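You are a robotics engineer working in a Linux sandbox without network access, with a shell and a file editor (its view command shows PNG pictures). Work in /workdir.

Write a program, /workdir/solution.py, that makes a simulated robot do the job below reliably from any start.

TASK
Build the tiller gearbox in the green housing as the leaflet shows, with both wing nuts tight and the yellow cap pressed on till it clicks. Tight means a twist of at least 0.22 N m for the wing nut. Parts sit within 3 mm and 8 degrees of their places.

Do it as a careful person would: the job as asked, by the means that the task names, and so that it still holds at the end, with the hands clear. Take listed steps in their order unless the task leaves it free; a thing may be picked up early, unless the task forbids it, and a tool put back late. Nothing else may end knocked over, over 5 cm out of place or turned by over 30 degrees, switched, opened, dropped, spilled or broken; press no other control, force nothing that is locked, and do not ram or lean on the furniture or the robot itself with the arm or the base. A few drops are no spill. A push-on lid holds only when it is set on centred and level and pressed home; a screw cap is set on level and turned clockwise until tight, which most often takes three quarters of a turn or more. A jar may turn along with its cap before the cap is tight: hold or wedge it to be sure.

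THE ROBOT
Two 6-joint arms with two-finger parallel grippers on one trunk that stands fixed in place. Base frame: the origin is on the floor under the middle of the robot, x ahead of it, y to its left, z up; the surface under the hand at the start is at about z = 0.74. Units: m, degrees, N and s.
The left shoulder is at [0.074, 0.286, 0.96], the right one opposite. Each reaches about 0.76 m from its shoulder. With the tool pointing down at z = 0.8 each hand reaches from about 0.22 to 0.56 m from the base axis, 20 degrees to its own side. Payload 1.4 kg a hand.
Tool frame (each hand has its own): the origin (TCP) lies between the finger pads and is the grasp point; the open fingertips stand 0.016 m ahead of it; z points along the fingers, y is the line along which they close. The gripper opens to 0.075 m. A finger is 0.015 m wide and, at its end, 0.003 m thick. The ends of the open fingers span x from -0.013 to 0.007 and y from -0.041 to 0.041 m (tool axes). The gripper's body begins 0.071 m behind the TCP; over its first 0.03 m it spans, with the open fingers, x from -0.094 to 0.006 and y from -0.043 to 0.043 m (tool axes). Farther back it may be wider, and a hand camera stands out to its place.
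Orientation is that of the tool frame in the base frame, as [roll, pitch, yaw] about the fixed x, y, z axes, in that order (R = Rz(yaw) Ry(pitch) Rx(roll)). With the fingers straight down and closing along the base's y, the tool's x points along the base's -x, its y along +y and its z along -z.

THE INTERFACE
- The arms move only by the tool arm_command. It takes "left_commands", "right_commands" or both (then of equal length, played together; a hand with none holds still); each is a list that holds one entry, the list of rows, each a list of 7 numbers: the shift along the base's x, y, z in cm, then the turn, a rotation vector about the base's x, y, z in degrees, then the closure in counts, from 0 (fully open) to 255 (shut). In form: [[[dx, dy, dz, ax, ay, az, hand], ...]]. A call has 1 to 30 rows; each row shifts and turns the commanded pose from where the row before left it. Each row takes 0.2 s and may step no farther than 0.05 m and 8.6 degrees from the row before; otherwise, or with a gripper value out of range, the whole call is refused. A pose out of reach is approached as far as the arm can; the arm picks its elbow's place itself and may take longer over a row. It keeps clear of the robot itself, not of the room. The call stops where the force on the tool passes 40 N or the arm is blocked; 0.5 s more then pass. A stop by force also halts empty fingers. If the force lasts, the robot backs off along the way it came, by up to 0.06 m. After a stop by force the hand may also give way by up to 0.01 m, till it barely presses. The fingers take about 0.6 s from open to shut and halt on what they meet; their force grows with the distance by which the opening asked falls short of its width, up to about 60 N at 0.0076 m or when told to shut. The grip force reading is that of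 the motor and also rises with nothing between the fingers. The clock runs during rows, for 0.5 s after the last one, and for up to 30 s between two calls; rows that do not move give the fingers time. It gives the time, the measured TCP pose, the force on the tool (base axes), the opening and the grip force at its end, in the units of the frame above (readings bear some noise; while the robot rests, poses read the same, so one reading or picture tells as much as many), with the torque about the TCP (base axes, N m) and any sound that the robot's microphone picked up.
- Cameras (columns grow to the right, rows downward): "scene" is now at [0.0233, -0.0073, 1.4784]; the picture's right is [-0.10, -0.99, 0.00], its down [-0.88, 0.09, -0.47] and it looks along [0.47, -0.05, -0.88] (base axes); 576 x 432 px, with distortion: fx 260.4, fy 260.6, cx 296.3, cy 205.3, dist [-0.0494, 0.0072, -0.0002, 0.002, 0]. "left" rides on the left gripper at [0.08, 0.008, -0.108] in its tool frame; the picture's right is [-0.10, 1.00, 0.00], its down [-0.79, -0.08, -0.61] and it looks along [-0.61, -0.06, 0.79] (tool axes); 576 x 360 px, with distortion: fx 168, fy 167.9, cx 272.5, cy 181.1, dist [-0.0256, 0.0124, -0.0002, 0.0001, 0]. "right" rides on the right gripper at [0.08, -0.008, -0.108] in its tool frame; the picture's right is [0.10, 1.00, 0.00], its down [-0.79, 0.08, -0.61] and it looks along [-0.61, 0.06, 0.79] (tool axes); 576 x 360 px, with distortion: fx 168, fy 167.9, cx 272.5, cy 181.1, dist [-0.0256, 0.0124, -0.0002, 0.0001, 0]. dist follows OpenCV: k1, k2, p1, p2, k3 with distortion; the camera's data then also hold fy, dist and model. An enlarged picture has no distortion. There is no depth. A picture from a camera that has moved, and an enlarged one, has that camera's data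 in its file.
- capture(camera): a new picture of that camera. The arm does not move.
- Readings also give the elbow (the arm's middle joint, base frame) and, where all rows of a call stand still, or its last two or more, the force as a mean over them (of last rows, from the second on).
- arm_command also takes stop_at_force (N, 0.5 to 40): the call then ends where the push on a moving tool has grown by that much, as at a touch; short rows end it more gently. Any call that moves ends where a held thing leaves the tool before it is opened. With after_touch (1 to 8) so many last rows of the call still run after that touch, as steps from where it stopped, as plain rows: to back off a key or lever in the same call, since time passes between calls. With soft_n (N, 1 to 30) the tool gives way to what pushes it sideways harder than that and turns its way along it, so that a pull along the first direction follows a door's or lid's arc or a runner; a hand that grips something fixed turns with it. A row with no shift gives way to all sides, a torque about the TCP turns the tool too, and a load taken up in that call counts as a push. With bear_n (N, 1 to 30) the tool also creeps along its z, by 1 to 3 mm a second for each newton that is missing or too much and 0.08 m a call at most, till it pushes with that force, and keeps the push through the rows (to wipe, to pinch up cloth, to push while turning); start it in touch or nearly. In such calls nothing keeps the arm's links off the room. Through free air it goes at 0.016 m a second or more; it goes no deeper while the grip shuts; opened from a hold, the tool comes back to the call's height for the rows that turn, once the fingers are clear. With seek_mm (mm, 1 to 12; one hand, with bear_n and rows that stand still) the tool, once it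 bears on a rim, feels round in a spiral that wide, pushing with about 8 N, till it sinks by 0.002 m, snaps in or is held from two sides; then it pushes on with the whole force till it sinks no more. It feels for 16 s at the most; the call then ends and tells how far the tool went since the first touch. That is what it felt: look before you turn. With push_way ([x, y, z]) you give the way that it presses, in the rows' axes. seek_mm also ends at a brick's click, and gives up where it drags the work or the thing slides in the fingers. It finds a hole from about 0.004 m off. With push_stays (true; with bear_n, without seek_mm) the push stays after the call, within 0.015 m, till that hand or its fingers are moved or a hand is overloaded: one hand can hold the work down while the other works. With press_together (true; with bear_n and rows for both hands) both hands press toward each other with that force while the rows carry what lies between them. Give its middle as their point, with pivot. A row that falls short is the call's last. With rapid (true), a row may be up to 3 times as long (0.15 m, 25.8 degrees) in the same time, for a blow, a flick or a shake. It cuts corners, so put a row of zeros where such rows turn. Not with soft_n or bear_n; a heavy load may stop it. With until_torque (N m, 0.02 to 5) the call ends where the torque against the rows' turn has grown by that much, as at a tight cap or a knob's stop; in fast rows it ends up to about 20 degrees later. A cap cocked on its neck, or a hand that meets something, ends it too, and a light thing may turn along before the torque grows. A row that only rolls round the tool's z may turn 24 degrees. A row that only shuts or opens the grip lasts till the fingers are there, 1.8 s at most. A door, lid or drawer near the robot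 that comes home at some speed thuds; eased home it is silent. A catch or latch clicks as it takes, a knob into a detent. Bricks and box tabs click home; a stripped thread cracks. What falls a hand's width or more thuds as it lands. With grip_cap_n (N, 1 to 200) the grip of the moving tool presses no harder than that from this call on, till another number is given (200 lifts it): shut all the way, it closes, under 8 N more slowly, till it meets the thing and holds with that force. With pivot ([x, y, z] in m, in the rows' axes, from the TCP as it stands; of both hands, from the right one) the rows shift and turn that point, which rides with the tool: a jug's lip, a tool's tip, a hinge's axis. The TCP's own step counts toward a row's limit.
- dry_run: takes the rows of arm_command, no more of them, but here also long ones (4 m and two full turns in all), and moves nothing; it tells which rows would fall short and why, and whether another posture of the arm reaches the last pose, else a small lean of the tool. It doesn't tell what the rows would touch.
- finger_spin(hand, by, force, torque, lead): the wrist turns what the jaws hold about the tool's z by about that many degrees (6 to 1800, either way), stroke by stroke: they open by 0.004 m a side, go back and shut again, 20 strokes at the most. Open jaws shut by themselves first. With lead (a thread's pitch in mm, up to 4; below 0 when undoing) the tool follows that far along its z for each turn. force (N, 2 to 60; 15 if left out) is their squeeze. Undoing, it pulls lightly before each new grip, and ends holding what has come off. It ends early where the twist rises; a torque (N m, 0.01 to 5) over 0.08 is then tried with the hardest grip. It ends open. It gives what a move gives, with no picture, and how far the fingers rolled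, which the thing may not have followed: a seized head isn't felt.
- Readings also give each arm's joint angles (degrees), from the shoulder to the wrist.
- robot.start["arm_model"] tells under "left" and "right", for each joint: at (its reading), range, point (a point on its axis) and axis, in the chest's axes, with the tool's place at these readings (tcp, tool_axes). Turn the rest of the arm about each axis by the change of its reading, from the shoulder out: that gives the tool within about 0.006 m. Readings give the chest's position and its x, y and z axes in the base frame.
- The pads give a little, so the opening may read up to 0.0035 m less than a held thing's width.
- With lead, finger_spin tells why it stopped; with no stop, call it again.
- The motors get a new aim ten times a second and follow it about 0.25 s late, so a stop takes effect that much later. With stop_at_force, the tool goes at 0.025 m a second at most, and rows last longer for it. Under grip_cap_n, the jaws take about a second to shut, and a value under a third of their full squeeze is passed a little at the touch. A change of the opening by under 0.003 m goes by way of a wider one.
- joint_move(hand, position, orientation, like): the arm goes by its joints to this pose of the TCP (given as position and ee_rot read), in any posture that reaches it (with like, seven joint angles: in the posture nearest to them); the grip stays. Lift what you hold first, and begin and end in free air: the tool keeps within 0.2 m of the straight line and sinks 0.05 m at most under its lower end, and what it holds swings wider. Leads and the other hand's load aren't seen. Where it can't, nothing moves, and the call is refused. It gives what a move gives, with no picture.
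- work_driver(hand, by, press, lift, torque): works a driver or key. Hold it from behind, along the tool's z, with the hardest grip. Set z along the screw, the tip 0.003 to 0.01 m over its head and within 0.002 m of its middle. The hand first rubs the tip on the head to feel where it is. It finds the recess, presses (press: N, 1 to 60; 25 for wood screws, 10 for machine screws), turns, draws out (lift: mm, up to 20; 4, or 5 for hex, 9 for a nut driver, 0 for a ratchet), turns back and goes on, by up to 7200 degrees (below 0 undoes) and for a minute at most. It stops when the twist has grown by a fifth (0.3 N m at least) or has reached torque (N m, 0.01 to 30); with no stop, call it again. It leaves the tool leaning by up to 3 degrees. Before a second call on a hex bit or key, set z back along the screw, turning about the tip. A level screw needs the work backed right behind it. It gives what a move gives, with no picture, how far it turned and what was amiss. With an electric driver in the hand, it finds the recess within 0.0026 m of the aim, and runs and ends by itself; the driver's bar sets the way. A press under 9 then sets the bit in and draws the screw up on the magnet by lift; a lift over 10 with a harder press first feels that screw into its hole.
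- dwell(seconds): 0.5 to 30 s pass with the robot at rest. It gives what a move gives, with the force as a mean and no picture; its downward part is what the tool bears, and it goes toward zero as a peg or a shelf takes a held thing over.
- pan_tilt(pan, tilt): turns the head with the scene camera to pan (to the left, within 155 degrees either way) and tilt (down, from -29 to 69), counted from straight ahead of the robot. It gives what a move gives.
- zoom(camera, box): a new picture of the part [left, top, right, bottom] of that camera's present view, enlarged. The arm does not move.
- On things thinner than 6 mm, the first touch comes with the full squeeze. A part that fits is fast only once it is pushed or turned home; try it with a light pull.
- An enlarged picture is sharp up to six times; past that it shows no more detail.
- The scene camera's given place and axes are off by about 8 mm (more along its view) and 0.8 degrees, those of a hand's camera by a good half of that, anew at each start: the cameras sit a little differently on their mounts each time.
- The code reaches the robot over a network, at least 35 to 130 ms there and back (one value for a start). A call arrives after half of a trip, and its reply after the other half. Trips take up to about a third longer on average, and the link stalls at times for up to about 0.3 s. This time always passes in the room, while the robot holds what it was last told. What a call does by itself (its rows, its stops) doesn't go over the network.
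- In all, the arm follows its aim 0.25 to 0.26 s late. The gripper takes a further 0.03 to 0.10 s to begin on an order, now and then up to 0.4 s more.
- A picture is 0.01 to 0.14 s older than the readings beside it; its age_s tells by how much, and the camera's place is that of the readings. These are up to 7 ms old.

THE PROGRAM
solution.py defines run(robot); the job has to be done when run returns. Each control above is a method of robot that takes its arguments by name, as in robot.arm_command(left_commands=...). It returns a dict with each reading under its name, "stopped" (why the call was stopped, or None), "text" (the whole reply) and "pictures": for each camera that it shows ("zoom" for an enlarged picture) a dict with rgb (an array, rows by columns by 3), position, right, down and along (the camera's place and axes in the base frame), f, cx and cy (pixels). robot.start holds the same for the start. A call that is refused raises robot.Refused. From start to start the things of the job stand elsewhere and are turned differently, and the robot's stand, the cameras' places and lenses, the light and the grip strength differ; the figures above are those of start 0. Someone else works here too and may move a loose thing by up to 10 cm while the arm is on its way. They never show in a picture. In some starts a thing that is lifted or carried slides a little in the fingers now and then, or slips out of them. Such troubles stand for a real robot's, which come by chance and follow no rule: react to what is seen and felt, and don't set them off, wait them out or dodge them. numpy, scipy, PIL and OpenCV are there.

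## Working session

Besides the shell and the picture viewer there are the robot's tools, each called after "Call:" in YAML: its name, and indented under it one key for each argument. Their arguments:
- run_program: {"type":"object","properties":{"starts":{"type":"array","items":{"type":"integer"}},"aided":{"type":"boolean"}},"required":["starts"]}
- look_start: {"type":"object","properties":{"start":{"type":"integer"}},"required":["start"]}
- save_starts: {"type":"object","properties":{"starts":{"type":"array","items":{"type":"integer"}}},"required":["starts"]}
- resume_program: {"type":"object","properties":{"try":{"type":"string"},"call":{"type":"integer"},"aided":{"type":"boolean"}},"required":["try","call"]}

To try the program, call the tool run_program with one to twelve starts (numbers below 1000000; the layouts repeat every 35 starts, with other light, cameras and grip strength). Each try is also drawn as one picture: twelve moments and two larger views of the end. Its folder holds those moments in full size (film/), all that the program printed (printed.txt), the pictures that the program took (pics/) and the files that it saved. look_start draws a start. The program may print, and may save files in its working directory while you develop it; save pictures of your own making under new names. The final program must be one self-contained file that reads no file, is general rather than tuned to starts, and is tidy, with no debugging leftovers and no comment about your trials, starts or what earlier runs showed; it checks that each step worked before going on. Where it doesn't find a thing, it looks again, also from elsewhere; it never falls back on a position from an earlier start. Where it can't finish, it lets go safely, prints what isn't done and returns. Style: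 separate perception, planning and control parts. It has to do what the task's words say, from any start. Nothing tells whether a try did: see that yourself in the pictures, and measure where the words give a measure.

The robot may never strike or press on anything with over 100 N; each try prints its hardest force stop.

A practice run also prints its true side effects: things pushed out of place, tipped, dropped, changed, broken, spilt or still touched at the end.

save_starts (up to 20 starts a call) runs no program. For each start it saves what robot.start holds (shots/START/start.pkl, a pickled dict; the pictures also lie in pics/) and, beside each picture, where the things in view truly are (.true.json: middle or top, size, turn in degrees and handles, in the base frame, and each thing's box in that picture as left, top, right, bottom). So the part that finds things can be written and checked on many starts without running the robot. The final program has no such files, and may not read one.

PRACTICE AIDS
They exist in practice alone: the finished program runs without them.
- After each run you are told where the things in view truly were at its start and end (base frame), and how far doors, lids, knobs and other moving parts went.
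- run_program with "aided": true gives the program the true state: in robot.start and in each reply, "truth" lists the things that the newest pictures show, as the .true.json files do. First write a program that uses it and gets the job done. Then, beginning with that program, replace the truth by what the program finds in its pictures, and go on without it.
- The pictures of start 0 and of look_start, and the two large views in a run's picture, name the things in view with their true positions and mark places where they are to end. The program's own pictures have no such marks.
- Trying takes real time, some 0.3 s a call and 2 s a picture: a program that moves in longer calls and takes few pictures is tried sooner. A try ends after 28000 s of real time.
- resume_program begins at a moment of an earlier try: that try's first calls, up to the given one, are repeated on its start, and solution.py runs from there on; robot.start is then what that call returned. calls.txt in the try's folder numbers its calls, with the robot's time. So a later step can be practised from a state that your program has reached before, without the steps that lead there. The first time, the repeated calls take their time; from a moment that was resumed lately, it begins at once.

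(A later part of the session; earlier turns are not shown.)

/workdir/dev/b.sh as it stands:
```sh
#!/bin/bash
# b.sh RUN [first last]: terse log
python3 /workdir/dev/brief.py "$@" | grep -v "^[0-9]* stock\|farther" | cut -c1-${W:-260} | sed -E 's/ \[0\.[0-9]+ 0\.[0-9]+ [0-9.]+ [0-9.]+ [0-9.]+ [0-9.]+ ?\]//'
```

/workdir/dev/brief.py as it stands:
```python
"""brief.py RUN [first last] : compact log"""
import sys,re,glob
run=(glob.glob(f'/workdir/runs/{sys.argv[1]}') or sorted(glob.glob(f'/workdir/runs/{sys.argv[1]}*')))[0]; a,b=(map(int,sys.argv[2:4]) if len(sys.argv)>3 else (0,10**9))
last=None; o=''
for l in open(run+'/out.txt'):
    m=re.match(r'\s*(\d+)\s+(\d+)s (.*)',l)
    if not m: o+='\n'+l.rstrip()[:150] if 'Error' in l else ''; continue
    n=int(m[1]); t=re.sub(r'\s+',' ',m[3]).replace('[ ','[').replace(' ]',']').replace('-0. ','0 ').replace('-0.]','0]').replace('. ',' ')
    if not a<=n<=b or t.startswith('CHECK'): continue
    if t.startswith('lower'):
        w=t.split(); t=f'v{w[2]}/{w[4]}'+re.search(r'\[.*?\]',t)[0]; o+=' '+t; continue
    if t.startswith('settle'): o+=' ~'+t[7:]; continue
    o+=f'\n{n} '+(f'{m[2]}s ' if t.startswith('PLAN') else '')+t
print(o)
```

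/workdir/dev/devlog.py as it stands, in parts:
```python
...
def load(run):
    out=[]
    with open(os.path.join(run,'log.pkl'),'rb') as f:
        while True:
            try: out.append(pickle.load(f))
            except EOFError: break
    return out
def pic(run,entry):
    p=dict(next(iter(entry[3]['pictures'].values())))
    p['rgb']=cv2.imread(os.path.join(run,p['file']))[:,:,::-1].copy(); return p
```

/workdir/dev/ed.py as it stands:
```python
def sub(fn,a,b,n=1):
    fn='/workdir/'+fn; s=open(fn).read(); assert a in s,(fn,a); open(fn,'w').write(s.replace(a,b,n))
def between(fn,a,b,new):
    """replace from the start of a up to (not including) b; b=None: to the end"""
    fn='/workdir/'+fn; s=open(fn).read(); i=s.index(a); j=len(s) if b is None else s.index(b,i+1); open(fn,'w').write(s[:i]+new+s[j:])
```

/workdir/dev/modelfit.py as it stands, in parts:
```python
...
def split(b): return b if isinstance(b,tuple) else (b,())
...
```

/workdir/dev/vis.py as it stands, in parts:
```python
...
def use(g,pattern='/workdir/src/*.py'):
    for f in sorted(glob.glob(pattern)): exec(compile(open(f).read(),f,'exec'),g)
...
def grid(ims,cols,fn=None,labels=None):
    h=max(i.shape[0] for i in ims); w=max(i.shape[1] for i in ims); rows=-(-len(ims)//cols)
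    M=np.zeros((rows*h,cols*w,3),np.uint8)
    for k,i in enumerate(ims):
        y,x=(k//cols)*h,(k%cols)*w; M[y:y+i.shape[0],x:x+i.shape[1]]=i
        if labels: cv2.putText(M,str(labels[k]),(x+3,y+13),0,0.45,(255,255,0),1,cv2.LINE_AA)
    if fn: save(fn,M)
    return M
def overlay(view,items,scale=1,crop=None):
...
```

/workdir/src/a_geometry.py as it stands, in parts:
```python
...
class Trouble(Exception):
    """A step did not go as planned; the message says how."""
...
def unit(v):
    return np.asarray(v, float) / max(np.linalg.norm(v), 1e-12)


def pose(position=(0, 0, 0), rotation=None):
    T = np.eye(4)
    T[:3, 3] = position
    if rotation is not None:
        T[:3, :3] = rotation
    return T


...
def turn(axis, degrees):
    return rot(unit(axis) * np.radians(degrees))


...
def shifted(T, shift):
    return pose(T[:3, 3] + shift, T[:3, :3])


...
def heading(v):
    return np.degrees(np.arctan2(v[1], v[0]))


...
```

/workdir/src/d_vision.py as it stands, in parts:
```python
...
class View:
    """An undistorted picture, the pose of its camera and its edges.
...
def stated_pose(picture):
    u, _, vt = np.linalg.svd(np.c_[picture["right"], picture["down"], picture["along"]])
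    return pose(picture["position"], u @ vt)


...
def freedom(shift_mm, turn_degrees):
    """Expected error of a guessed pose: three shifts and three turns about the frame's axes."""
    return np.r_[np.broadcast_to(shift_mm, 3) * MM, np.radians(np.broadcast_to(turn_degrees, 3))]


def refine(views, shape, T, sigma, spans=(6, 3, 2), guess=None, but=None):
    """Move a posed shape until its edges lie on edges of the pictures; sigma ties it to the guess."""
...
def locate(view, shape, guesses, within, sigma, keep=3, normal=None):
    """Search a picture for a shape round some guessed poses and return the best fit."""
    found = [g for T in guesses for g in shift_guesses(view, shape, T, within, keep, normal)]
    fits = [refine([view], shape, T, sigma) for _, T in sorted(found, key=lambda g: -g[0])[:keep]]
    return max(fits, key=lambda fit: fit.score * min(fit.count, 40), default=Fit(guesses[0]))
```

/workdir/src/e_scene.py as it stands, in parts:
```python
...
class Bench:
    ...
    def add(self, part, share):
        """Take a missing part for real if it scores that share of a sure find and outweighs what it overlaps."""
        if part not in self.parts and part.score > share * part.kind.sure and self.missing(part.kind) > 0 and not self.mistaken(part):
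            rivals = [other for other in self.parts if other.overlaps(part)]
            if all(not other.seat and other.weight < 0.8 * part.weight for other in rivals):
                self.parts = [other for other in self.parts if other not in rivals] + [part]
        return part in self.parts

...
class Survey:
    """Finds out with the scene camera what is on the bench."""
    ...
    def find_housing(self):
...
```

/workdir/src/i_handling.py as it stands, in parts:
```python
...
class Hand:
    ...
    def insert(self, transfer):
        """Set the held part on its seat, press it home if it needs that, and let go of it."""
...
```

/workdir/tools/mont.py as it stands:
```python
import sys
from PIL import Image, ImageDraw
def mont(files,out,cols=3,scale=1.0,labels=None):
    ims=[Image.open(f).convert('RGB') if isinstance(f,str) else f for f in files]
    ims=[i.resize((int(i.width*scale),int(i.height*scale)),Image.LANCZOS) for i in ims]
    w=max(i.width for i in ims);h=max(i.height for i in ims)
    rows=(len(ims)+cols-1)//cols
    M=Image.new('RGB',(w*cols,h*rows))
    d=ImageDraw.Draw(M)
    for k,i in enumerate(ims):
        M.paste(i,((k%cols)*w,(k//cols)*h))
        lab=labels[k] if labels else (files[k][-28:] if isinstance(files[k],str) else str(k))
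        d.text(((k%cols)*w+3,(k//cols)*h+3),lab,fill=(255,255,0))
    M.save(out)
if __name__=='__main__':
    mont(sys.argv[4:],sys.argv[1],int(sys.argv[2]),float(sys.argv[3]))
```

View /workdir/view/a.png

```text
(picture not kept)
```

```bash
cd /workdir; cat src/d_vision.py
```

```text
# ======================================================================================
# Perception: fitting shapes to pictures
# ======================================================================================

class View:
    """An undistorted picture, the pose of its camera and its edges.

    mask: where edges count. wood: the table's tint in this camera; if it is given, fits also go by colour.
    """

    BINS = 8

    def __init__(self, picture, camera_pose=None, mask=None, wood=None):
        self.picture, self.rgb = picture, np.ascontiguousarray(picture["rgb"], np.uint8)
        self.f, self.centre = picture["f"], np.array([picture["cx"], picture["cy"]])
        self.size = np.array(self.rgb.shape[1::-1])
        self.pose = stated_pose(picture) if camera_pose is None else camera_pose
        self.mask, self.wood = np.ones(self.rgb.shape[:2], np.float32) if mask is None else mask, wood
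        self.smooth = cv2.GaussianBlur(self.rgb.astype(np.float32), (0, 0), 0.9)
        tone = np.sqrt(self.smooth * (110 / max(np.median(self.smooth), 50)) + 12) * 22
        self.gx = cv2.Sobel(tone, cv2.CV_32F, 1, 0, scale=1 / 8) * self.mask[..., None]
        self.gy = cv2.Sobel(tone, cv2.CV_32F, 0, 1, scale=1 / 8) * self.mask[..., None]
        self.blockers = []
        self._maps = {}

    def reduced(self, factor):
        """The same view with fewer pixels."""
        if factor < 1.3:
            return self
        if ("reduced", factor) not in self._maps:
            rgb, mask = (cv2.resize(a, None, fx=1 / factor, fy=1 / factor, interpolation=cv2.INTER_AREA) for a in (self.rgb, self.mask))
            cx, cy = (self.centre + 0.5) / factor - 0.5
            self._maps["reduced", factor] = View(dict(rgb=rgb, f=self.f / factor, cx=cx, cy=cy), self.pose, mask ** 2, self.wood)
        small = self._maps["reduced", factor]
        small.pose, small.blockers = self.pose, self.blockers
        return small

    def silhouette(self, colour):
        """A view that shows only where a colour is, with narrow gaps closed."""
        if ("silhouette", colour) not in self._maps:
            patches = cv2.morphologyEx(self.paint(colour), cv2.MORPH_CLOSE, np.ones((3, 3)))
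            rgb = cv2.GaussianBlur(80 + 60 * patches, (0, 0), 1)[..., None].repeat(3, axis=2)
            self._maps["silhouette", colour] = View(dict(self.picture, rgb=rgb), self.pose)
        view = self._maps["silhouette", colour]
        view.pose, view.blockers = self.pose, self.blockers
        return view

    def for_parts(self, things=()):
        """The same view for a search by edges and colour, without the edges of some known things."""
        mask = np.ones(self.rgb.shape[:2], np.uint8)
        for thing in things:
            _, pixels, normals = self.edges_of(thing.shape, thing.T, thing.T)
            along = normals[:, ::-1] * [1, -1] * 0.6 * thing.shape.step * self.scale_at(thing.middle)
            cv2.polylines(mask, np.round(np.stack([pixels - along, pixels + along], 1)).astype(np.int32), False, 0, 4)
        view = View(self.picture, self.pose, cv2.GaussianBlur(mask.astype(np.float32), (0, 0), 1), self.picture["wood"])
        view.blockers = self.blockers
        return view

    @property
    def eye(self):
        return self.pose[:3, 3]

    def project(self, points):
        p = apply(inv(self.pose), points)
        return p[..., :2] / np.maximum(p[..., 2:], 1e-3) * self.f + self.centre

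    def rays(self, pixels):
        d = (np.asarray(pixels, float) - self.centre) / self.f
        return np.concatenate([d, np.ones(d.shape[:-1] + (1,))], -1) @ self.pose[:3, :3].T

    def on_level(self, pixels, z):
        rays = self.rays(pixels)
        return self.eye + rays * ((z - self.eye[2]) / rays[..., 2:])

    def inside(self, pixels, margin=3):
        return np.all((pixels > margin) & (pixels < self.size - 1 - margin), axis=-1)

    def scale_at(self, point):
        """Pixels per metre."""
        return self.f / max(apply(inv(self.pose), point)[2], 0.02)

    def sees(self, points, but=None):
        """Which points lie in the picture and behind none of the known things."""
        seen = self.inside(self.project(points)) & (apply(inv(self.pose), points)[:, 2] > 0.02)
        if not seen.any():
            return seen
        middle = points.mean(0)
        spread, sight = np.linalg.norm(points - middle, axis=1).max(), self.eye - middle
        for shape, T in self.blockers:
            offset = apply(T, shape.middle) - middle
            aside = np.linalg.norm(offset - sight * np.clip(offset @ sight / (sight @ sight), 0, 1))
            if T is not but and aside < spread + shape.reach and seen.any():
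                back = inv(T)
                seen[seen] = ~shape.hides(apply(back, points[seen]), apply(back, self.eye))
        return seen

    def edges_of(self, shape, T, but=None, hidden=True):
        """Edge points of a posed shape, their pixels and normals; with hidden, less those behind other things."""
        points, tangents = shape.edges(apply(inv(T), self.eye))
        points, tangents = apply(T, points), tangents @ T[:3, :3].T
        seen = self.sees(points, but) if hidden else np.ones(len(points), bool)
        points, tangents = points[seen], tangents[seen]
        pixels = self.project(points)
        along = self.project(points + tangents * 0.1 * MM) - pixels
        along /= np.maximum(np.linalg.norm(along, axis=1, keepdims=True), 1e-9)
        return points, pixels, np.c_[-along[:, 1], along[:, 0]]

    def paint(self, colour):
        """How clearly each pixel has a colour, from 0 to 1."""
        if colour not in self._maps:
            red, green = np.moveaxis(tint(self.smooth) - self.wood, -1, 0)
            shares = {"yellow": (green - 0.07) / 0.1, "red": (red - green - 0.12) / 0.15, "green": (green - red - 0.28) / 0.15,
                      "steel": np.minimum((-red - 0.08) / 0.12, (0.42 + red - green) / 0.08)}
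            self._maps[colour] = shares[colour].clip(0, 1).astype(np.float32)
        return self._maps[colour]

    def painted(self, shape, T):
        """A factor for a fit's score that tells whether the colours are those of the shape."""
        points = [] if self.wood is None else shape.patches(T, self.eye)
        pixels = self.project(points[self.sees(points + 3 * MM * unit(self.eye - T[:3, 3]))]).astype(np.float32) if len(points) else []
        if len(pixels) < 3:
            return 1.0
        share = cv2.remap(self.paint(shape.colour), pixels[:, None], None, cv2.INTER_LINEAR).mean()
        factor = min(1.0, 0.15 + 1.4 * share if shape.colour == "red" else 0.55 + 0.75 * share)
        return factor * self.gleam(T) if shape is DOWEL.shape else factor

    def gleam(self, T):
        """A factor above 1 for a dowel that shows the bright stripe which it has where it lies on its side."""
        axis, middle = T[:3, 2], apply(T, DOWEL.shape.middle)
        across, along = np.arange(-8, 8.1, 0.5), np.arange(-18, 19)
        grid = middle + MM * (across[:, None, None] * unit(np.cross(axis, middle - self.eye)) + along[:, None] * axis)
        blue = cv2.remap(self.smooth[..., 2], self.project(grid).astype(np.float32), None, cv2.INTER_LINEAR, None, cv2.BORDER_REPLICATE)
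        stripe = blue[np.abs(across) < 4].max(0)
        around = max(np.median(blue[:4]), np.median(blue[-4:]), stripe[:3].min(), stripe[-3:].min(), 1)
        return 1 + 0.4 * np.clip(np.percentile(stripe[np.abs(along) < 8], 20) / around - 1.2, 0, 1)

    def edge_candidates(self, pixels, normals, span, keep=4):
        """Offsets along each normal at which an edge runs the right way, and how clear each one is."""
        offsets = np.arange(-span - 1, span + 2)
        tangents = np.c_[normals[:, 1], -normals[:, 0]]
        line = pixels[:, None] + offsets[None, :, None] * normals[:, None]
        gx = gy = 0
        for side in (-1.5, 0, 1.5):
            where = (line + side * tangents[:, None]).astype(np.float32)
            gx = gx + cv2.remap(self.gx, where, None, cv2.INTER_LINEAR) / 3
            gy = gy + cv2.remap(self.gy, where, None, cv2.INTER_LINEAR) / 3
        nx, ny = normals[:, 0, None, None], normals[:, 1, None, None]
        across = np.linalg.norm(gx * nx + gy * ny, axis=2)
        along = np.linalg.norm(gx * ny - gy * nx, axis=2)
        before, here, after = across[:, :-2], across[:, 1:-1], across[:, 2:]
        peak = (here >= before) & (here > after)
        strength = np.where(peak, np.maximum(here - 1.5 * along[:, 1:-1], 0), 0)
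        place = offsets[1:-1] + np.clip(0.5 * (after - before) / np.maximum(2 * here - before - after, 1e-6), -1, 1)
        best = np.argsort(-strength, axis=1)[:, :keep]
        return np.take_along_axis(place, best, 1), clearness(np.take_along_axis(strength, best, 1))

    def edge_map(self):
        """How clear an edge is at each pixel, and the direction across it."""
        if "edges" not in self._maps:
            xx, xy, yy = (self.gx ** 2).sum(2), (self.gx * self.gy).sum(2), (self.gy ** 2).sum(2)
            strength = np.sqrt(np.hypot(xx - yy, 2 * xy))
            ridge = np.maximum(strength - 0.75 * cv2.GaussianBlur(strength, (0, 0), 2.5), 0)
            self._maps["edges"] = clearness(2.5 * ridge), 0.5 * np.arctan2(2 * xy, xx - yy)
        return self._maps["edges"]

    def direction_maps(self, shrink):
        """For each edge direction, how clearly such an edge passes near each pixel of the shrunk picture."""
        if shrink not in self._maps:
            clear, direction = self.edge_map()
            maps = []
            for k in range(self.BINS):
                agree = np.clip(2 * np.cos(2 * (direction - k * np.pi / self.BINS)) - 0.85, 0, 1)
                spread = cv2.dilate((clear * agree).astype(np.float32), np.ones((2 * (shrink // 2) + 1,) * 2))
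                maps.append(cv2.GaussianBlur(spread, (0, 0), 0.55 * shrink)[::shrink, ::shrink])
            maps = np.array(maps)
            self._maps[shrink] = maps - np.array([cv2.blur(m, (11, 11)) for m in maps]) * 0.7
        return self._maps[shrink]

    def shift_scores(self, shape, T, pixels, normals, span, shrink):
        """How well a shape's edge points and colour match at each shift of up to span pixels, in steps of shrink."""
        maps, n = self.direction_maps(shrink), int(np.ceil(span / shrink))
        bins = np.round(np.arctan2(normals[:, 1], normals[:, 0]) / np.pi * self.BINS).astype(int) % self.BINS
        scores = mean_round(maps, pixels / shrink, bins, n)
        if self.wood is not None:
            patches = self.project(shape.patches(T, self.eye))
            patches = patches[::1 + len(patches) // 80]
            scores += 0.25 * mean_round(self.paint(shape.colour)[None, ::shrink, ::shrink], patches / shrink, np.zeros(len(patches), int), n)
        return scores


def mean_round(maps, pixels, layers, n):
    """The mean of the squares that reach n pixels round each pixel, taken from its layer of the maps."""
    height, width = maps.shape[1:]
    total = np.zeros((2 * n + 1, 2 * n + 1), np.float32)
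    for (u, v), k in zip(np.round(pixels).astype(int).tolist(), layers.tolist()):
        u0, u1, v0, v1 = max(u - n, 0), min(u + n + 1, width), max(v - n, 0), min(v + n + 1, height)
        if u0 < u1 and v0 < v1:
            total[v0 - v + n:v1 - v + n, u0 - u + n:u1 - u + n] += maps[k, v0:v1, u0:u1]
    return total / max(len(pixels), 8)


def tint(rgb):
    """The logarithms of red and of green over blue."""
    return np.log((rgb[..., :2] + 4.0) / (rgb[..., 2:] + 4.0))


def wood_tint(picture):
    """The tint of the table in a wide picture that shows it."""
    view = View(picture)
    pixels = view.project([(x, y, TABLE_Z) for x in np.arange(0.2, 0.66, 0.01) for y in np.arange(-0.55, 0.5, 0.01)])
    u, v = pixels[view.inside(pixels)].astype(int).T
    tints = tint(view.smooth[v, u])
    return np.median(tints[tints[:, 0] > np.percentile(tints[:, 0], 85) - 0.15], axis=0)


def stated_pose(picture):
    u, _, vt = np.linalg.svd(np.c_[picture["right"], picture["down"], picture["along"]])
    return pose(picture["position"], u @ vt)


def clearness(strength):
    """Edge strength squashed to 0..1, with grain and wood pattern near 0."""
    excess = np.maximum(strength - 1.2, 0)
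    return excess / (excess + 2.5)


def uncrowded(pixels):
    """A weight for each pixel, such that those that fall together count as one."""
    _, cell, count = np.unique(np.round(pixels / 2) @ [1, 4096], return_inverse=True, return_counts=True)
    return 1 / count[cell]


def share_found(normals, weights, found):
    """The share of the expected edges that were found; edges of one direction do not make up for those of another."""
    expected, met = (normals.T @ (normals * w[:, None]) for w in (weights, weights * found))
    return float(np.sqrt(max(np.linalg.det(met), 0) / (np.linalg.det(expected) + 1)))


class Fit:
    """A pose found in pictures, the share of the expected edges that were there, and its covariance."""

    def __init__(self, T, score=0.0, count=0, doubt=np.eye(6)):
        self.T, self.score, self.count, self.doubt = T, score, count, doubt


def freedom(shift_mm, turn_degrees):
    """Expected error of a guessed pose: three shifts and three turns about the frame's axes."""
    return np.r_[np.broadcast_to(shift_mm, 3) * MM, np.radians(np.broadcast_to(turn_degrees, 3))]


def refine(views, shape, T, sigma, spans=(6, 3, 2), guess=None, but=None):
    """Move a posed shape until its edges lie on edges of the pictures; sigma ties it to the guess."""
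    guess = T if guess is None else guess
    tie = np.diag(1 / sigma ** 2)
    score, count, information = 0.0, 0, tie
    for span in spans:
        middle = apply(T, shape.middle)
        rows, places, clears, shares, ways = [], [], [], [], []
        for view in views:
            points, pixels, normals = view.edges_of(shape, T, but)
            if len(points):
                place, clear = view.edge_candidates(pixels, normals, span)
                p = apply(inv(view.pose), points)
                slope = np.c_[normals, -(normals * p[:, :2]).sum(1) / p[:, 2]] * view.f / p[:, 2:]
                slope = slope @ view.pose[:3, :3].T
                rows.append(np.c_[slope, np.cross(points - middle, slope)])
                places.append(place)
                clears.append(clear)
                shares.append(uncrowded(pixels))
                ways.append(normals)
        if sum(map(len, rows)) < 10:
            return Fit(T)
        J, place, clear = np.vstack(rows), np.vstack(places), np.vstack(clears)
        off = np.r_[middle - apply(guess, shape.middle), rotvec(T[:3, :3] @ guess[:3, :3].T)]
        step, index = np.zeros(6), np.arange(len(J))
        for width in np.geomspace(span * 0.7, max(span * 0.3, 0.8), 6):
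            miss = place - (J @ step)[:, None]
            weights = clear / (1 + (miss / width) ** 2) ** 2
            best = weights.argmax(1)
            weight = weights[index, best] * 0.5 / width ** 2
            information = J.T @ (J * weight[:, None]) + tie
            step = np.linalg.solve(information, J.T @ (weight * place[index, best]) - tie @ off)
        miss = place - (J @ step)[:, None]
        found = np.max(clear * np.exp(-(miss / 1.3) ** 2), axis=1)
        score, count = share_found(np.vstack(ways), np.concatenate(shares), found), len(J)
        T = shifted(turned_about(T, middle, rot(step[3:])), step[:3])
    return Fit(T, score * views[0].painted(shape, T), count, 16 * np.linalg.inv(information))


def shift_guesses(view, shape, T, within, keep=3, normal=None, most=250):
    """The best placements of a shape shifted by up to `within` in a plane, square to the view if none is given."""
    points, pixels, normals = view.edges_of(shape, T, hidden=False)
    if len(points) < 10:
        return []
    middle = points.mean(0)
    scale = view.scale_at(middle)
    shrink = int(np.clip(round(scale * 0.7 * MM), 1, 4))
    thin = max(1, len(points) // most)
    scores = view.shift_scores(shape, T, pixels[::thin], normals[::thin], within * scale, shrink)
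    peaks = np.argwhere(scores == ndimage.maximum_filter(scores, 5))
    peaks = peaks[np.argsort(-scores[tuple(peaks.T)])[:keep]]
    normal = unit(middle - view.eye) if normal is None else normal
    guesses = []
    for v, u in peaks:
        ray = view.rays(view.project(middle) + (np.array([u, v]) - len(scores) // 2) * shrink)
        target = view.eye + ray * ((middle - view.eye) @ normal) / (ray @ normal)
        guesses.append((float(scores[v, u]), shifted(T, target - middle)))
    return guesses


def locate(view, shape, guesses, within, sigma, keep=3, normal=None):
    """Search a picture for a shape round some guessed poses and return the best fit."""
    found = [g for T in guesses for g in shift_guesses(view, shape, T, within, keep, normal)]
    fits = [refine([view], shape, T, sigma) for _, T in sorted(found, key=lambda g: -g[0])[:keep]]
    return max(fits, key=lambda fit: fit.score * min(fit.count, 40), default=Fit(guesses[0]))
```

```bash
cd /workdir; cat > dev/t27.py <<'E'
import sys; sys.path.insert(0,'/workdir/dev')
import vis,devlog; vis.use(globals())
np.set_printoptions(precision=3,suppress=True)
run='/workdir/runs/'+sys.argv[1]; L=devlog.load(run)
k=[i for i,e in enumerate(L) if e[1]=='capture'][0]
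P=stated_pose(devlog.pic(run,L[k])); print(P[:3,3])
v1,v2=(View(devlog.pic(run,L[k+i]),P) for i in (1,2))
middle=np.array([0.43,0,TABLE_Z])
guesses = [pose(middle, turn(UP, a - 90)) for a in (-8, -4, 0, 4, 8)]
fit = locate(v1, HOUSING, guesses, 0.2, freedom(10, 2), normal=UP); print(fit.score,fit.T[:3,3],fit.T[:3,2])
f2 = refine([v2], HOUSING, fit.T, freedom(10, 2), (10, 6, 3, 2)); print(f2.score,f2.T[:3,3],f2.T[:3,2])
f3=f2
for _ in range(3):
    f3 = refine([v2], HOUSING, f3.T, freedom(10, 2), (10, 6, 3, 2)); print(f3.score,f3.T[:3,3],f3.T[:3,2])
vis.grid([vis.overlay(v1,[(HOUSING,fit.T)]),vis.overlay(v2,[(HOUSING,f2.T)])],2,'/workdir/view/a.png')
E
rm -f view/*; python3 dev/t27.py 056_start69; python3 dev/t27.py 056_start67 >/tmp/o; cat /tmp/o;  python3 dev/t27.py 056_start69 >/dev/null
```

```text
[ 0.023 -0.     1.478]
0.517143477620586 [0.522 0.039 0.735] [-0.078  0.01   0.997]
0.41189298451868783 [0.52  0.039 0.736] [-0.074  0.016  0.997]
0.41029423318817604 [0.52  0.039 0.736] [-0.074  0.017  0.997]
0.4102882857801851 [0.52  0.039 0.736] [-0.074  0.017  0.997]
0.41135938547947026 [0.52  0.039 0.736] [-0.074  0.017  0.997]
[ 0.023 -0.     1.478]
0.8095821697314844 [0.467 0.07  0.736] [0.006 0.004 1.   ]
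0.8259058807374537 [0.467 0.07  0.736] [0.006 0.005 1.   ]
0.8258903627296387 [0.467 0.07  0.736] [0.006 0.005 1.   ]
0.8259054722715313 [0.467 0.07  0.736] [0.006 0.005 1.   ]
0.8258982036619246 [0.467 0.07  0.736] [0.006 0.005 1.   ]
```

View /workdir/view/a.png

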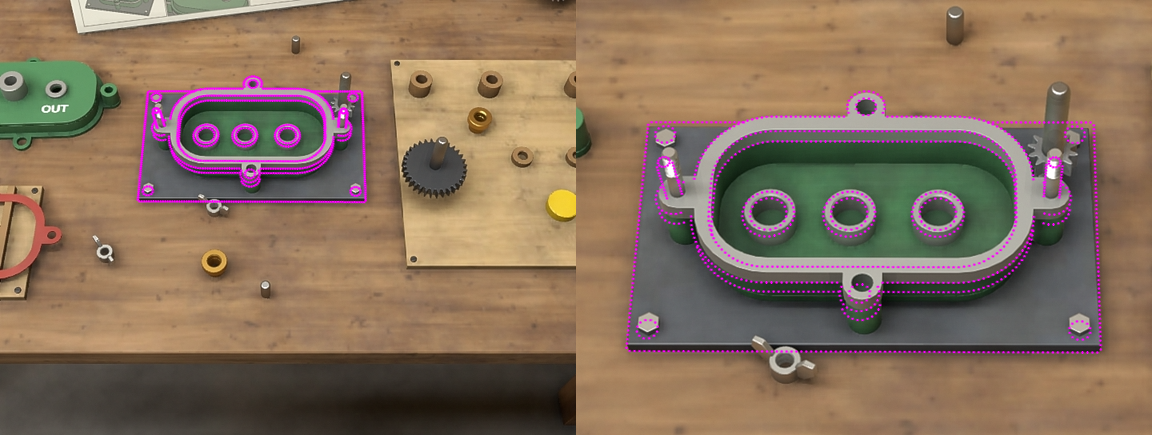

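```bash
cd /workdir; python3 - <<'E'
import sys; sys.path.insert(0,'dev')
from ed import *
between('src/e_scene.py','    def find_housing(self):','    def wide_views','''    def find_housing(self):
        """Find the housing in a wide picture, and then in a close one, where it is tried level at several distances."""
        best = Fit(None)
        for y in (0, 0.2, -0.2):
            middle = np.array([0.43, y, TABLE_Z])
            guesses = [pose(middle, turn(UP, a - 90)) for a in (-8, -4, 0, 4, 8)]
            rough = locate(self.head.look(middle, 0.3), HOUSING, guesses, 0.2, freedom(10, 2), normal=UP).T
            view, level = self.head.look(rough[:3, 3] + 0.02 * UP, 0.15), pose(rough[:3, 3], turn(UP, heading(rough[:3, 0])))
            guesses = [shifted(level, unit(level[:3, 3] - view.eye) * d * MM) for d in range(-30, 31, 6)]
            starts = [rough] + [locate(view, HOUSING, [T], 0.01, freedom(5, 0.7), keep=1).T for T in guesses]
            best = max(best, *(refine([view], HOUSING, T, freedom(10, 2), (6, 3, 2)) for T in starts), key=lambda fit: fit.score)
            if best.score > 0.6:
                break
        if best.score < 0.45:
            raise Trouble("the housing is not in sight")
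        return self.head.level(best.T)

''')
E
cat > dev/t27.py <<'E'
import sys,glob,time; sys.path.insert(0,'/workdir/dev')
import vis,devlog; vis.use(globals())
np.set_printoptions(precision=3,suppress=True)
class H:
    def __init__(s,run):
        s.run=run; s.L=devlog.load(run); s.k=[i for i,e in enumerate(s.L) if e[1]=='pan_tilt'][0]+1; s.pose=stated_pose(devlog.pic(run,s.L[s.k]))
    def look(s,*a): s.k+=1; s.v=View(devlog.pic(s.run,s.L[s.k]),s.pose); return s.v
    def level(s,T): return T
seen=set()
for f in sorted(glob.glob('/workdir/runs/0[3-9]*/log.pkl'))[::-1]:
    run=f[:-8]; st=run.split('start')[1]
    if st in seen: continue
    try: h=H(run)
    except Exception as e: continue
    seen.add(st); S=Survey.__new__(Survey); S.head=h; t=time.time(); T=S.find_housing()
    print(run[14:],'%.2f'%refine([h.v],HOUSING,T,freedom(1,0.1),(2,)).score,T[:3,3],T[:3,2],'%.1fs'%(time.time()-t))
E
python3 dev/t27.py; grep -E "PLAN|TROUBLE|gripped|held up|grope|check|press" runs/056_start67/out.txt | cut -c1-130 | sed -E 's/ +/ /g'
```

```text
056_start69 0.81 [0.525 0.04  0.73 ] [ 0.001 -0.012  1.   ] 1.2s
056_start67 0.83 [0.467 0.07  0.736] [0.006 0.006 1.   ] 1.1s
055_start57 0.83 [0.459 0.079 0.732] [ 0.006 -0.006  1.   ] 1.1s
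054_start3 0.83 [0.428 0.033 0.725] [ 0.004 -0.006  1.   ] 1.1s
047_start56 0.82 [ 0.514 -0.028  0.732] [0.004 0.002 1.   ] 1.1s
046_start21 0.82 [ 0.519 -0.026  0.747] [-0.001  0.     1.   ] 1.2s
043_start2 0.83 [ 0.428 -0.023  0.739] [-0.006 -0.011  1.   ] 1.2s
043_start19 0.82 [0.347 0.023 0.748] [0.017 0.003 1.   ] 1.2s
037_start38 0.83 [0.42  0.028 0.743] [-0.001 -0.005  1.   ] 1.2s
033_start7 0.82 [ 0.375 -0.022  0.733] [-0.004 -0.005  1.   ] 1.2s
031_start18 0.81 [ 0.416 -0.12   0.736] [ 0.002 -0.007  1.   ] 1.2s
031_start1 0.82 [0.472 0.093 0.74 ] [-0.006 -0.006  1.   ] 1.2s
030_start4 0.81 [ 0.377 -0.067  0.72 ] [-0.002 -0.005  1.   ] 1.3s
 38 94s PLAN input bush left cost 3.4 bush [ 0.361 -0.214 0.76 ] lean 32 
 44 106s gripped 23.9 of 25.6
 61 140s check 0.71 268 [-0.1 -0.2 0.4 0. -0.2 -0. ]
 61 141s PLAN middle bush right cost 2.5 bush [ 0.528 -0.393 0.751] lean 24 
 68 156s PLAN middle bush right cost 2.7 bush [ 0.528 -0.393 0.751] lean 24 
 74 168s gripped 24.3 of 25.6
 89 197s check 0.74 283 [ 0.1 0.3 0.4 0.2 -0.1 -0. ]
 89 199s PLAN output bush right cost 9.2 bush [ 0.72 -0.266 0.751] lean 44 
 93 209s gripped 23.9 of 25.6
 105 237s grope 3 [ 1.6 0.4 -4.5] [ 0.2 -0.2 -0.9]
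 110 245s check 0.75 198 [-0.2 0.1 0.3 0.1 -0.1 0. ]
 110 249s PLAN input pinion left cost 22.2 input pinion [0.601 0.049 0.751] lean 31 [0.311 0.12 0.758]
 115 262s gripped 10.8 of 11.9
 125 290s PLAN input pinion right cost 12.6 input pinion [0.293 0.084 0.752] lean 44 
 129 308s PLAN input pinion right cost 12.5 input pinion [0.292 0.085 0.752] lean 39 
 136 317s gripped 11.0 of 11.9
 140 321s TROUBLE input pinion the arm was stopped: stopped in row 7 (right hand): the held thing left the tool; the commanded po
 159 355s PLAN input pinion right cost 15.4 input pinion [0.277 0.06 0.752] lean 42 
 168 375s gripped 10.8 of 11.9
 183 399s grope 3 [ 2.4 -0.4 -10.8] [-2.3 -6.8 -0.3]
 187 405s check 0.71 210 [ 0.6 0.7 3.2 0. -0.2 0.1]
 189 409s check 0.67 227 [ 1.5 0.4 2.3 0.9 -0.2 -0.1]
 191 412s check 0.69 229 [ 1. -0.8 0.2 0.2 -0.5 29.5]
 191 412s PLAN double gear right cost 2.2 double gear [ 0.551 -0.158 0.778] lean 17 
 198 421s gripped 11.0 of 11.9
 216 450s check 0.69 375 [ 1.1 -0.6 0.4 -0.1 -0.3 -0.4]
 216 450s PLAN output gear right cost 2.2 output gear [ 0.324 -0.331 0.794] lean 25 
 223 459s gripped 11.1 of 11.9
 241 488s check 0.63 448 [ 0.1 -0.9 -1.4 0.1 0.2 0.1]
 241 490s PLAN far dowel right cost 4.7 dowel [ 0.462 -0.268 0.761] lean 35 
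 248 497s gripped 9.0 of 10.0
 263 513s check 0.65 81 [ 0. 0.1 0.2 -1.1 0.7 0. ]
 263 514s PLAN near dowel right cost 4.3 dowel [ 0.592 -0.019 0.752] lean 34 
 270 520s gripped 8.4 of 10.0
 287 536s check 0.58 81 [ 0.2 0.2 0.1 0.6 -1.4 8. ]
 287 537s PLAN gasket left cost 1.0 gasket [0.354 0.375 0.758] lean 0 
 297 546s gripped 7.8 of 8.9
 311 568s grope 3 [ -1. 1.2 -32.6] [-1.1 0.5 0.8]
 312 571s grope 4.5 [ -0.2 -0.2 -28.4] [-1. 1.1 -0.1]
 316 581s grope 3 [-1.1 -0.6 -5.4] [-4. 1.7 0.2]
 319 585s check 0.66 297 [ 0.2 0.2 -0.2 0.2 -0.2 -0. ]
 319 585s PLAN cover left cost 0.8 cover [0.529 0.426 0.762] lean 5 
 327 595s gripped 27.4 of 27.6
 347 638s check 0.59 479 [ 0.7 -0.1 -0.7 -0.2 0.2 -0.2]
 347 639s PLAN left wing nut left cost 2.0 wing nut [0.309 0.21 0.75 ] lean 5 
 351 646s gripped 14.2 of 16.0
 414 773s PLAN right wing nut left cost 9.1 wing nut [0.594 0.217 0.75 ] lean 21 
 418 785s gripped 36.4 of 37.2
 534 934s PLAN cap left cost 1.2 cap [ 0.32 -0.024 0.746] lean 1 
 538 937s gripped 32.6 of 34.0
 551 958s grope 3 [-0.7 -0.3 -4.3] [ 1.6 -0.8 0.3]
 554 966s press 8.0 [ 2.3 -0.3 5.2]
 555 968s press 16.0 [-0.7 0.9 7.8]
 556 969s press 24.0 [ 3. -0.7 10.7]
 559 973s check 0.64 269 [ 0.6 -0.4 1.1 -0. 0.2 -0. ]
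```

Call:
run_program:
  starts: [104]

```text
start 104: the program ran to its end; ended at 686 s after 328 calls; force stops 0; side effects: none; picture: runs/057_start104/film.png
truly, at the start (base frame, m): flanged bush middle [0.317, -0.336, 0.751], turned -32.0 degrees; flanged bush middle [0.542, -0.22, 0.76], turned 6.0 degrees; flanged bush middle [0.369, 0.066, 0.751], turned 154.0 degrees; input pinion middle [0.552, -0.068, 0.788], turned 107.0 degrees; double gear middle [0.754, -0.338, 0.772], turned 152.0 degrees; output gear middle [0.464, -0.159, 0.793], turned -60.0 degrees; dowel pin middle [0.342, 0.014, 0.752], turned -131.0 degrees; dowel pin middle [0.659, -0.018, 0.752], turned -45.0 degrees; red housing gasket middle [0.4, 0.33, 0.758], turned -90.0 degrees; gear cover middle [0.58, 0.29, 0.761], turned -88.0 degrees; wing nut middle [0.439, 0.07, 0.749], turned 61.0 degrees; wing nut middle [0.385, 0.18, 0.749], turned 38.0 degrees; yellow blanking cap middle [0.438, -0.299, 0.754], turned 147.0 degrees
truly, at the end (base frame, m): flanged bush middle [0.521, 0.038, 0.765], turned 95.0 degrees; flanged bush middle [0.544, 0.029, 0.77], turned -129.0 degrees; flanged bush middle [0.52, 0.081, 0.765], turned 156.0 degrees; input pinion middle [0.552, -0.068, 0.788], turned 107.0 degrees; double gear middle [0.754, -0.338, 0.772], turned 152.0 degrees; output gear middle [0.464, -0.159, 0.793], turned -60.0 degrees; dowel pin middle [0.342, 0.014, 0.752], turned -131.0 degrees; dowel pin middle [0.659, -0.018, 0.752], turned -45.0 degrees; red housing gasket middle [0.4, 0.33, 0.758], turned -90.0 degrees; gear cover middle [0.58, 0.29, 0.761], turned -88.0 degrees; wing nut middle [0.439, 0.07, 0.749], turned 61.0 degrees; wing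 nut middle [0.385, 0.18, 0.749], turned 38.0 degrees; yellow blanking cap middle [0.438, -0.299, 0.754], turned 147.0 degrees
At the middle bush: the arm was stopped: stopped in row 18 (right hand): the held thing left the tool; the commanded pose is now the measured one.
At the middle bush: the bush is not where it was seen.
At the middle bush: the arm fell short of a pose.
While getting clear: the arm fell short of a pose.
At the output bush: the bush is not where it was seen.
No bush is to be seen anywhere on the bench.
Not done: output bush, input pinion, double gear, output gear, far dowel, near dowel, gasket, cover, left wing nut, right wing nut, cap
```

```bash
cd /workdir; cat > dev/s.sh <<'E'
#!/bin/bash
grep -E "PLAN|TROUBLE|held up|grope 7|scanned|Error|${2:-xxx}" /workdir/runs/$1/out.txt | cut -c1-140 | sed -E 's/ +/ /g'; tail -1 /workdir/runs/$1/out.txt | cut -c1-60; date
E
chmod +x dev/s.sh; dev/s.sh 057_start104
```

```text
 30 31s PLAN input bush left cost 1.0 bush [0.366 0.076 0.751] lean 5 
 57 64s PLAN middle bush right cost 3.1 bush [ 0.544 -0.208 0.76 ] lean 30 
 65 73s PLAN middle bush right cost 3.2 bush [ 0.544 -0.208 0.76 ] lean 30 
 73 82s TROUBLE middle bush the arm was stopped: stopped in row 18 (right hand): the held thing left the tool; the commanded pose is now 
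 95 111s scanned [ 0.316 -0.322 0.751] ['bush']
 97 116s scanned [0.546 0.043 0.765] ['bush']
 100 123s scanned [0.586 0.113 0.75 ] ['bush']
 103 129s scanned [ 0.588 -0.027 0.75 ] []
 103 132s PLAN middle bush left cost 7.6 bush [0.546 0.043 0.765] lean 52 
 106 137s TROUBLE middle bush the bush is not where it was seen
 126 164s scanned [ 0.316 -0.322 0.751] ['bush']
 129 170s scanned [0.586 0.113 0.75 ] ['bush']
 132 176s scanned [ 0.588 -0.027 0.75 ] ['bush']
 134 180s scanned [0.548 0.043 0.75 ] ['bush']
 137 185s scanned [0.674 0.258 0.75 ] ['bush']
 139 188s scanned [0.333 0.381 0.75 ] ['bush']
 141 191s scanned [0.336 0.119 0.74 ] ['bush']
 144 195s scanned [ 0.339 -0.081 0.74 ] ['bush']
 147 199s scanned [ 0.346 -0.481 0.74 ] ['bush']
 150 204s scanned [0.512 0.322 0.74 ] ['bush']
 152 210s scanned [0.516 0.122 0.74 ] ['bush']
 155 216s scanned [ 0.519 -0.078 0.74 ] ['bush']
 158 222s scanned [ 0.522 -0.278 0.74 ] ['bush']
 161 228s scanned [ 0.526 -0.478 0.74 ] ['bush']
 164 232s scanned [0.712 0.326 0.74 ] ['bush']
 167 236s scanned [ 0.722 -0.274 0.74 ] ['bush']
 167 263s PLAN middle bush right cost 22.5 bush [ 0.321 -0.328 0.751] lean 35 [ 0.328 -0.051 0.756]
 183 288s TROUBLE middle bush the arm fell short of a pose
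 203 355s PLAN middle bush right cost 11.2 bush [ 0.323 -0.046 0.752] lean 29 
 230 410s PLAN output bush left cost 8.9 bush [ 0.341 -0.045 0.757] lean 11 [0.435 0.482 0.756]
 233 419s TROUBLE output bush the bush is not where it was seen
 253 449s scanned [0.586 0.113 0.75 ] ['bush']
 255 454s scanned [ 0.588 -0.027 0.75 ] ['bush']
 257 457s scanned [0.674 0.258 0.75 ] ['bush']
 259 462s scanned [0.333 0.381 0.75 ] ['bush']
 262 467s scanned [0.336 0.119 0.74 ] ['bush']
 265 473s scanned [ 0.339 -0.081 0.74 ] ['bush']
 267 475s scanned [ 0.342 -0.281 0.74 ] ['bush']
 269 477s scanned [ 0.346 -0.481 0.74 ] ['bush']
 289 508s scanned [0.586 0.113 0.75 ] ['bush']
 292 515s scanned [ 0.588 -0.027 0.75 ] ['bush']
 295 521s scanned [0.674 0.258 0.75 ] ['bush']
 298 526s scanned [0.333 0.381 0.75 ] ['bush']
 300 528s scanned [0.336 0.119 0.74 ] ['bush']
 303 532s scanned [ 0.339 -0.081 0.74 ] ['bush']
 305 534s scanned [ 0.342 -0.281 0.74 ] ['bush']
 307 536s scanned [ 0.346 -0.481 0.74 ] ['bush']
 310 540s scanned [0.512 0.322 0.74 ] ['bush']
 313 546s scanned [0.516 0.122 0.74 ] ['bush']
 316 551s scanned [ 0.519 -0.078 0.74 ] ['bush']
 319 555s scanned [ 0.522 -0.278 0.74 ] ['bush']
 321 559s scanned [ 0.526 -0.478 0.74 ] ['bush']
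 324 563s scanned [0.712 0.326 0.74 ] ['bush']
 327 567s scanned [ 0.722 -0.274 0.74 ] ['bush']
 327  567s scanned [ 0.722 -0.274  0.74 ] ['bush']
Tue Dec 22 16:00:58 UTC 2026
```

```bash
cd /workdir; W=200 dev/b.sh 057_start104 65 107; W=200 dev/b.sh 057_start104 167 186;  W=200 dev/b.sh 057_start104 228 234; grep stock runs/057_start104/out.txt | sed -E 's/(gasket|cover|dowel|wing nut|cap|input pinion|double gear|output gear) [^;]*;//g' | cut -c1-250; ls runs/057_start104/my | sed -n '20,62p' | tr '\n' ' '; rm -f view/*; cd runs/057_start104; python3 ../../tools/mont.py ../../view/a.png 3 0.85 my/0085_scene.png my/0097_*.png my/0103_*.png dbg/0106.jpg my/0134_*.png my/0255_*.png
```

```text
65 fix 0.81 758 [1 -3.9 -1.4 -0.5 -0.3 -0.2]
65 73s PLAN middle bush right cost 3.2 bush [0.544 -0.208 0.76] lean 30 
67 find bush 0.70 305 [-0.5 0.3 0.5 -0.2 -0.3 0.] ~[0.5 0.7 0.1]
69 gripped 24.0 of 25.6
72 held bush 0.73 250 [0.5 0.1 -0.3 -0.2 0.1 0.1]
73 HEARD thud stopped in row 18 (right hand): the held thing left the tool; the commanded pose is now th
73 TROUBLE middle bush the arm was stopped: stopped in row 18 (right hand): the held thing left the tool; the commanded pose is now the measured one
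95 scanned [0.316 -0.322 0.751] ['bush']
97 confirm bush [0.546 0.043 0.765] t34 0.42 0.34
97 scanned [0.546 0.043 0.765] ['bush']
100 confirm bush [0.546 0.043 0.765] t34 0.46 0.33
100 scanned [0.586 0.113 0.75] ['bush']
103 confirm bush [0.546 0.043 0.765] t34 0.47 0.46
103 scanned [0.588 -0.027 0.75] []
103 132s PLAN middle bush left cost 7.6 bush [0.546 0.043 0.765] lean 52 
106 find bush 0.26 255 [9.8 -1.5 2 -0.9 -5.9 -1.1]
106 TROUBLE middle bush the bush is not where it was seen

167 scanned [0.722 -0.274 0.74] ['bush']
167 263s PLAN middle bush right cost 22.5 bush [0.321 -0.328 0.751] lean 35 [0.328 -0.051 0.756]
169 find bush 0.41 199 [-4.3 1 -6 1.6 -0.9 0.]
171 find bush 0.42 198 [-0.3 0.7 -3 -0.1 -0.7 0] ~[-0.9 0.9 -1.3] ~[0.2 0.9 -0.5]
175 gripped 15.9 of 17.7
177 held bush 0.64 152 [-4.7 -0.2 2.4 -2 -1.4 -1.4]
183 TROUBLE middle bush the arm fell short of a pose

229 fix 0.75 564 [1.6 0.2 -1.5 0.5 -0.8 0.1]
230 check 0.64 293 [0.7 1.1 1.1 0.5 0.1 0]
230 410s PLAN output bush left cost 8.9 bush [0.341 -0.045 0.757] lean 11 [0.435 0.482 0.756]
233 find bush 0.03 242 [-0.1 -8.3 0.8 -0.4 -1.9 -2.5]
233 TROUBLE output bush the bush is not where it was seen
  30   29s stock     bush 0.69 [0.366 0.076 0.751] t0;    bush 0.65 [ 0.544 -0.208  0.76 ] t0;    bush 0.69 [ 0.321 -0.328  0.751] t180;
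  92  104s stock           bush 0.69 [ 0.321 -0.328  0.751] t180;
 124  159s stock           bush 0.69 [ 0.321 -0.328  0.751] t180;
 203  313s stock           bush 0.57 [ 0.323 -0.046  0.752] t76; bush 0.69 [ 0.341 -0.045  0.757] t99;
 251  442s stock          
 287  500s stock          
0022_scene.png 0023_scene.png 0024_scene.png 0025_scene.png 0026_scene.png 0027_scene.png 0028_scene.png 0029_scene.png 0030_scene.png 0032_left.png 0034_left.png 0036_left.png 0038_left.png 0042_left.png 0044_left.png 0045_left.png 0048_left.png 0049_left.png 0056_left.png 0057_left.png 0061_right.png 0063_right.png 0065_right.png 0067_right.png 0072_right.png 0076_scene.png 0077_scene.png 0078_scene.png 0079_scene.png 0080_scene.png 0081_scene.png 0082_scene.png 0083_scene.png 0084_scene.png 0085_scene.png 0086_scene.png 0087_scene.png 0088_scene.png 0089_scene.png 0090_scene.png 0091_scene.png 0092_scene.png 0095_right.png 
```

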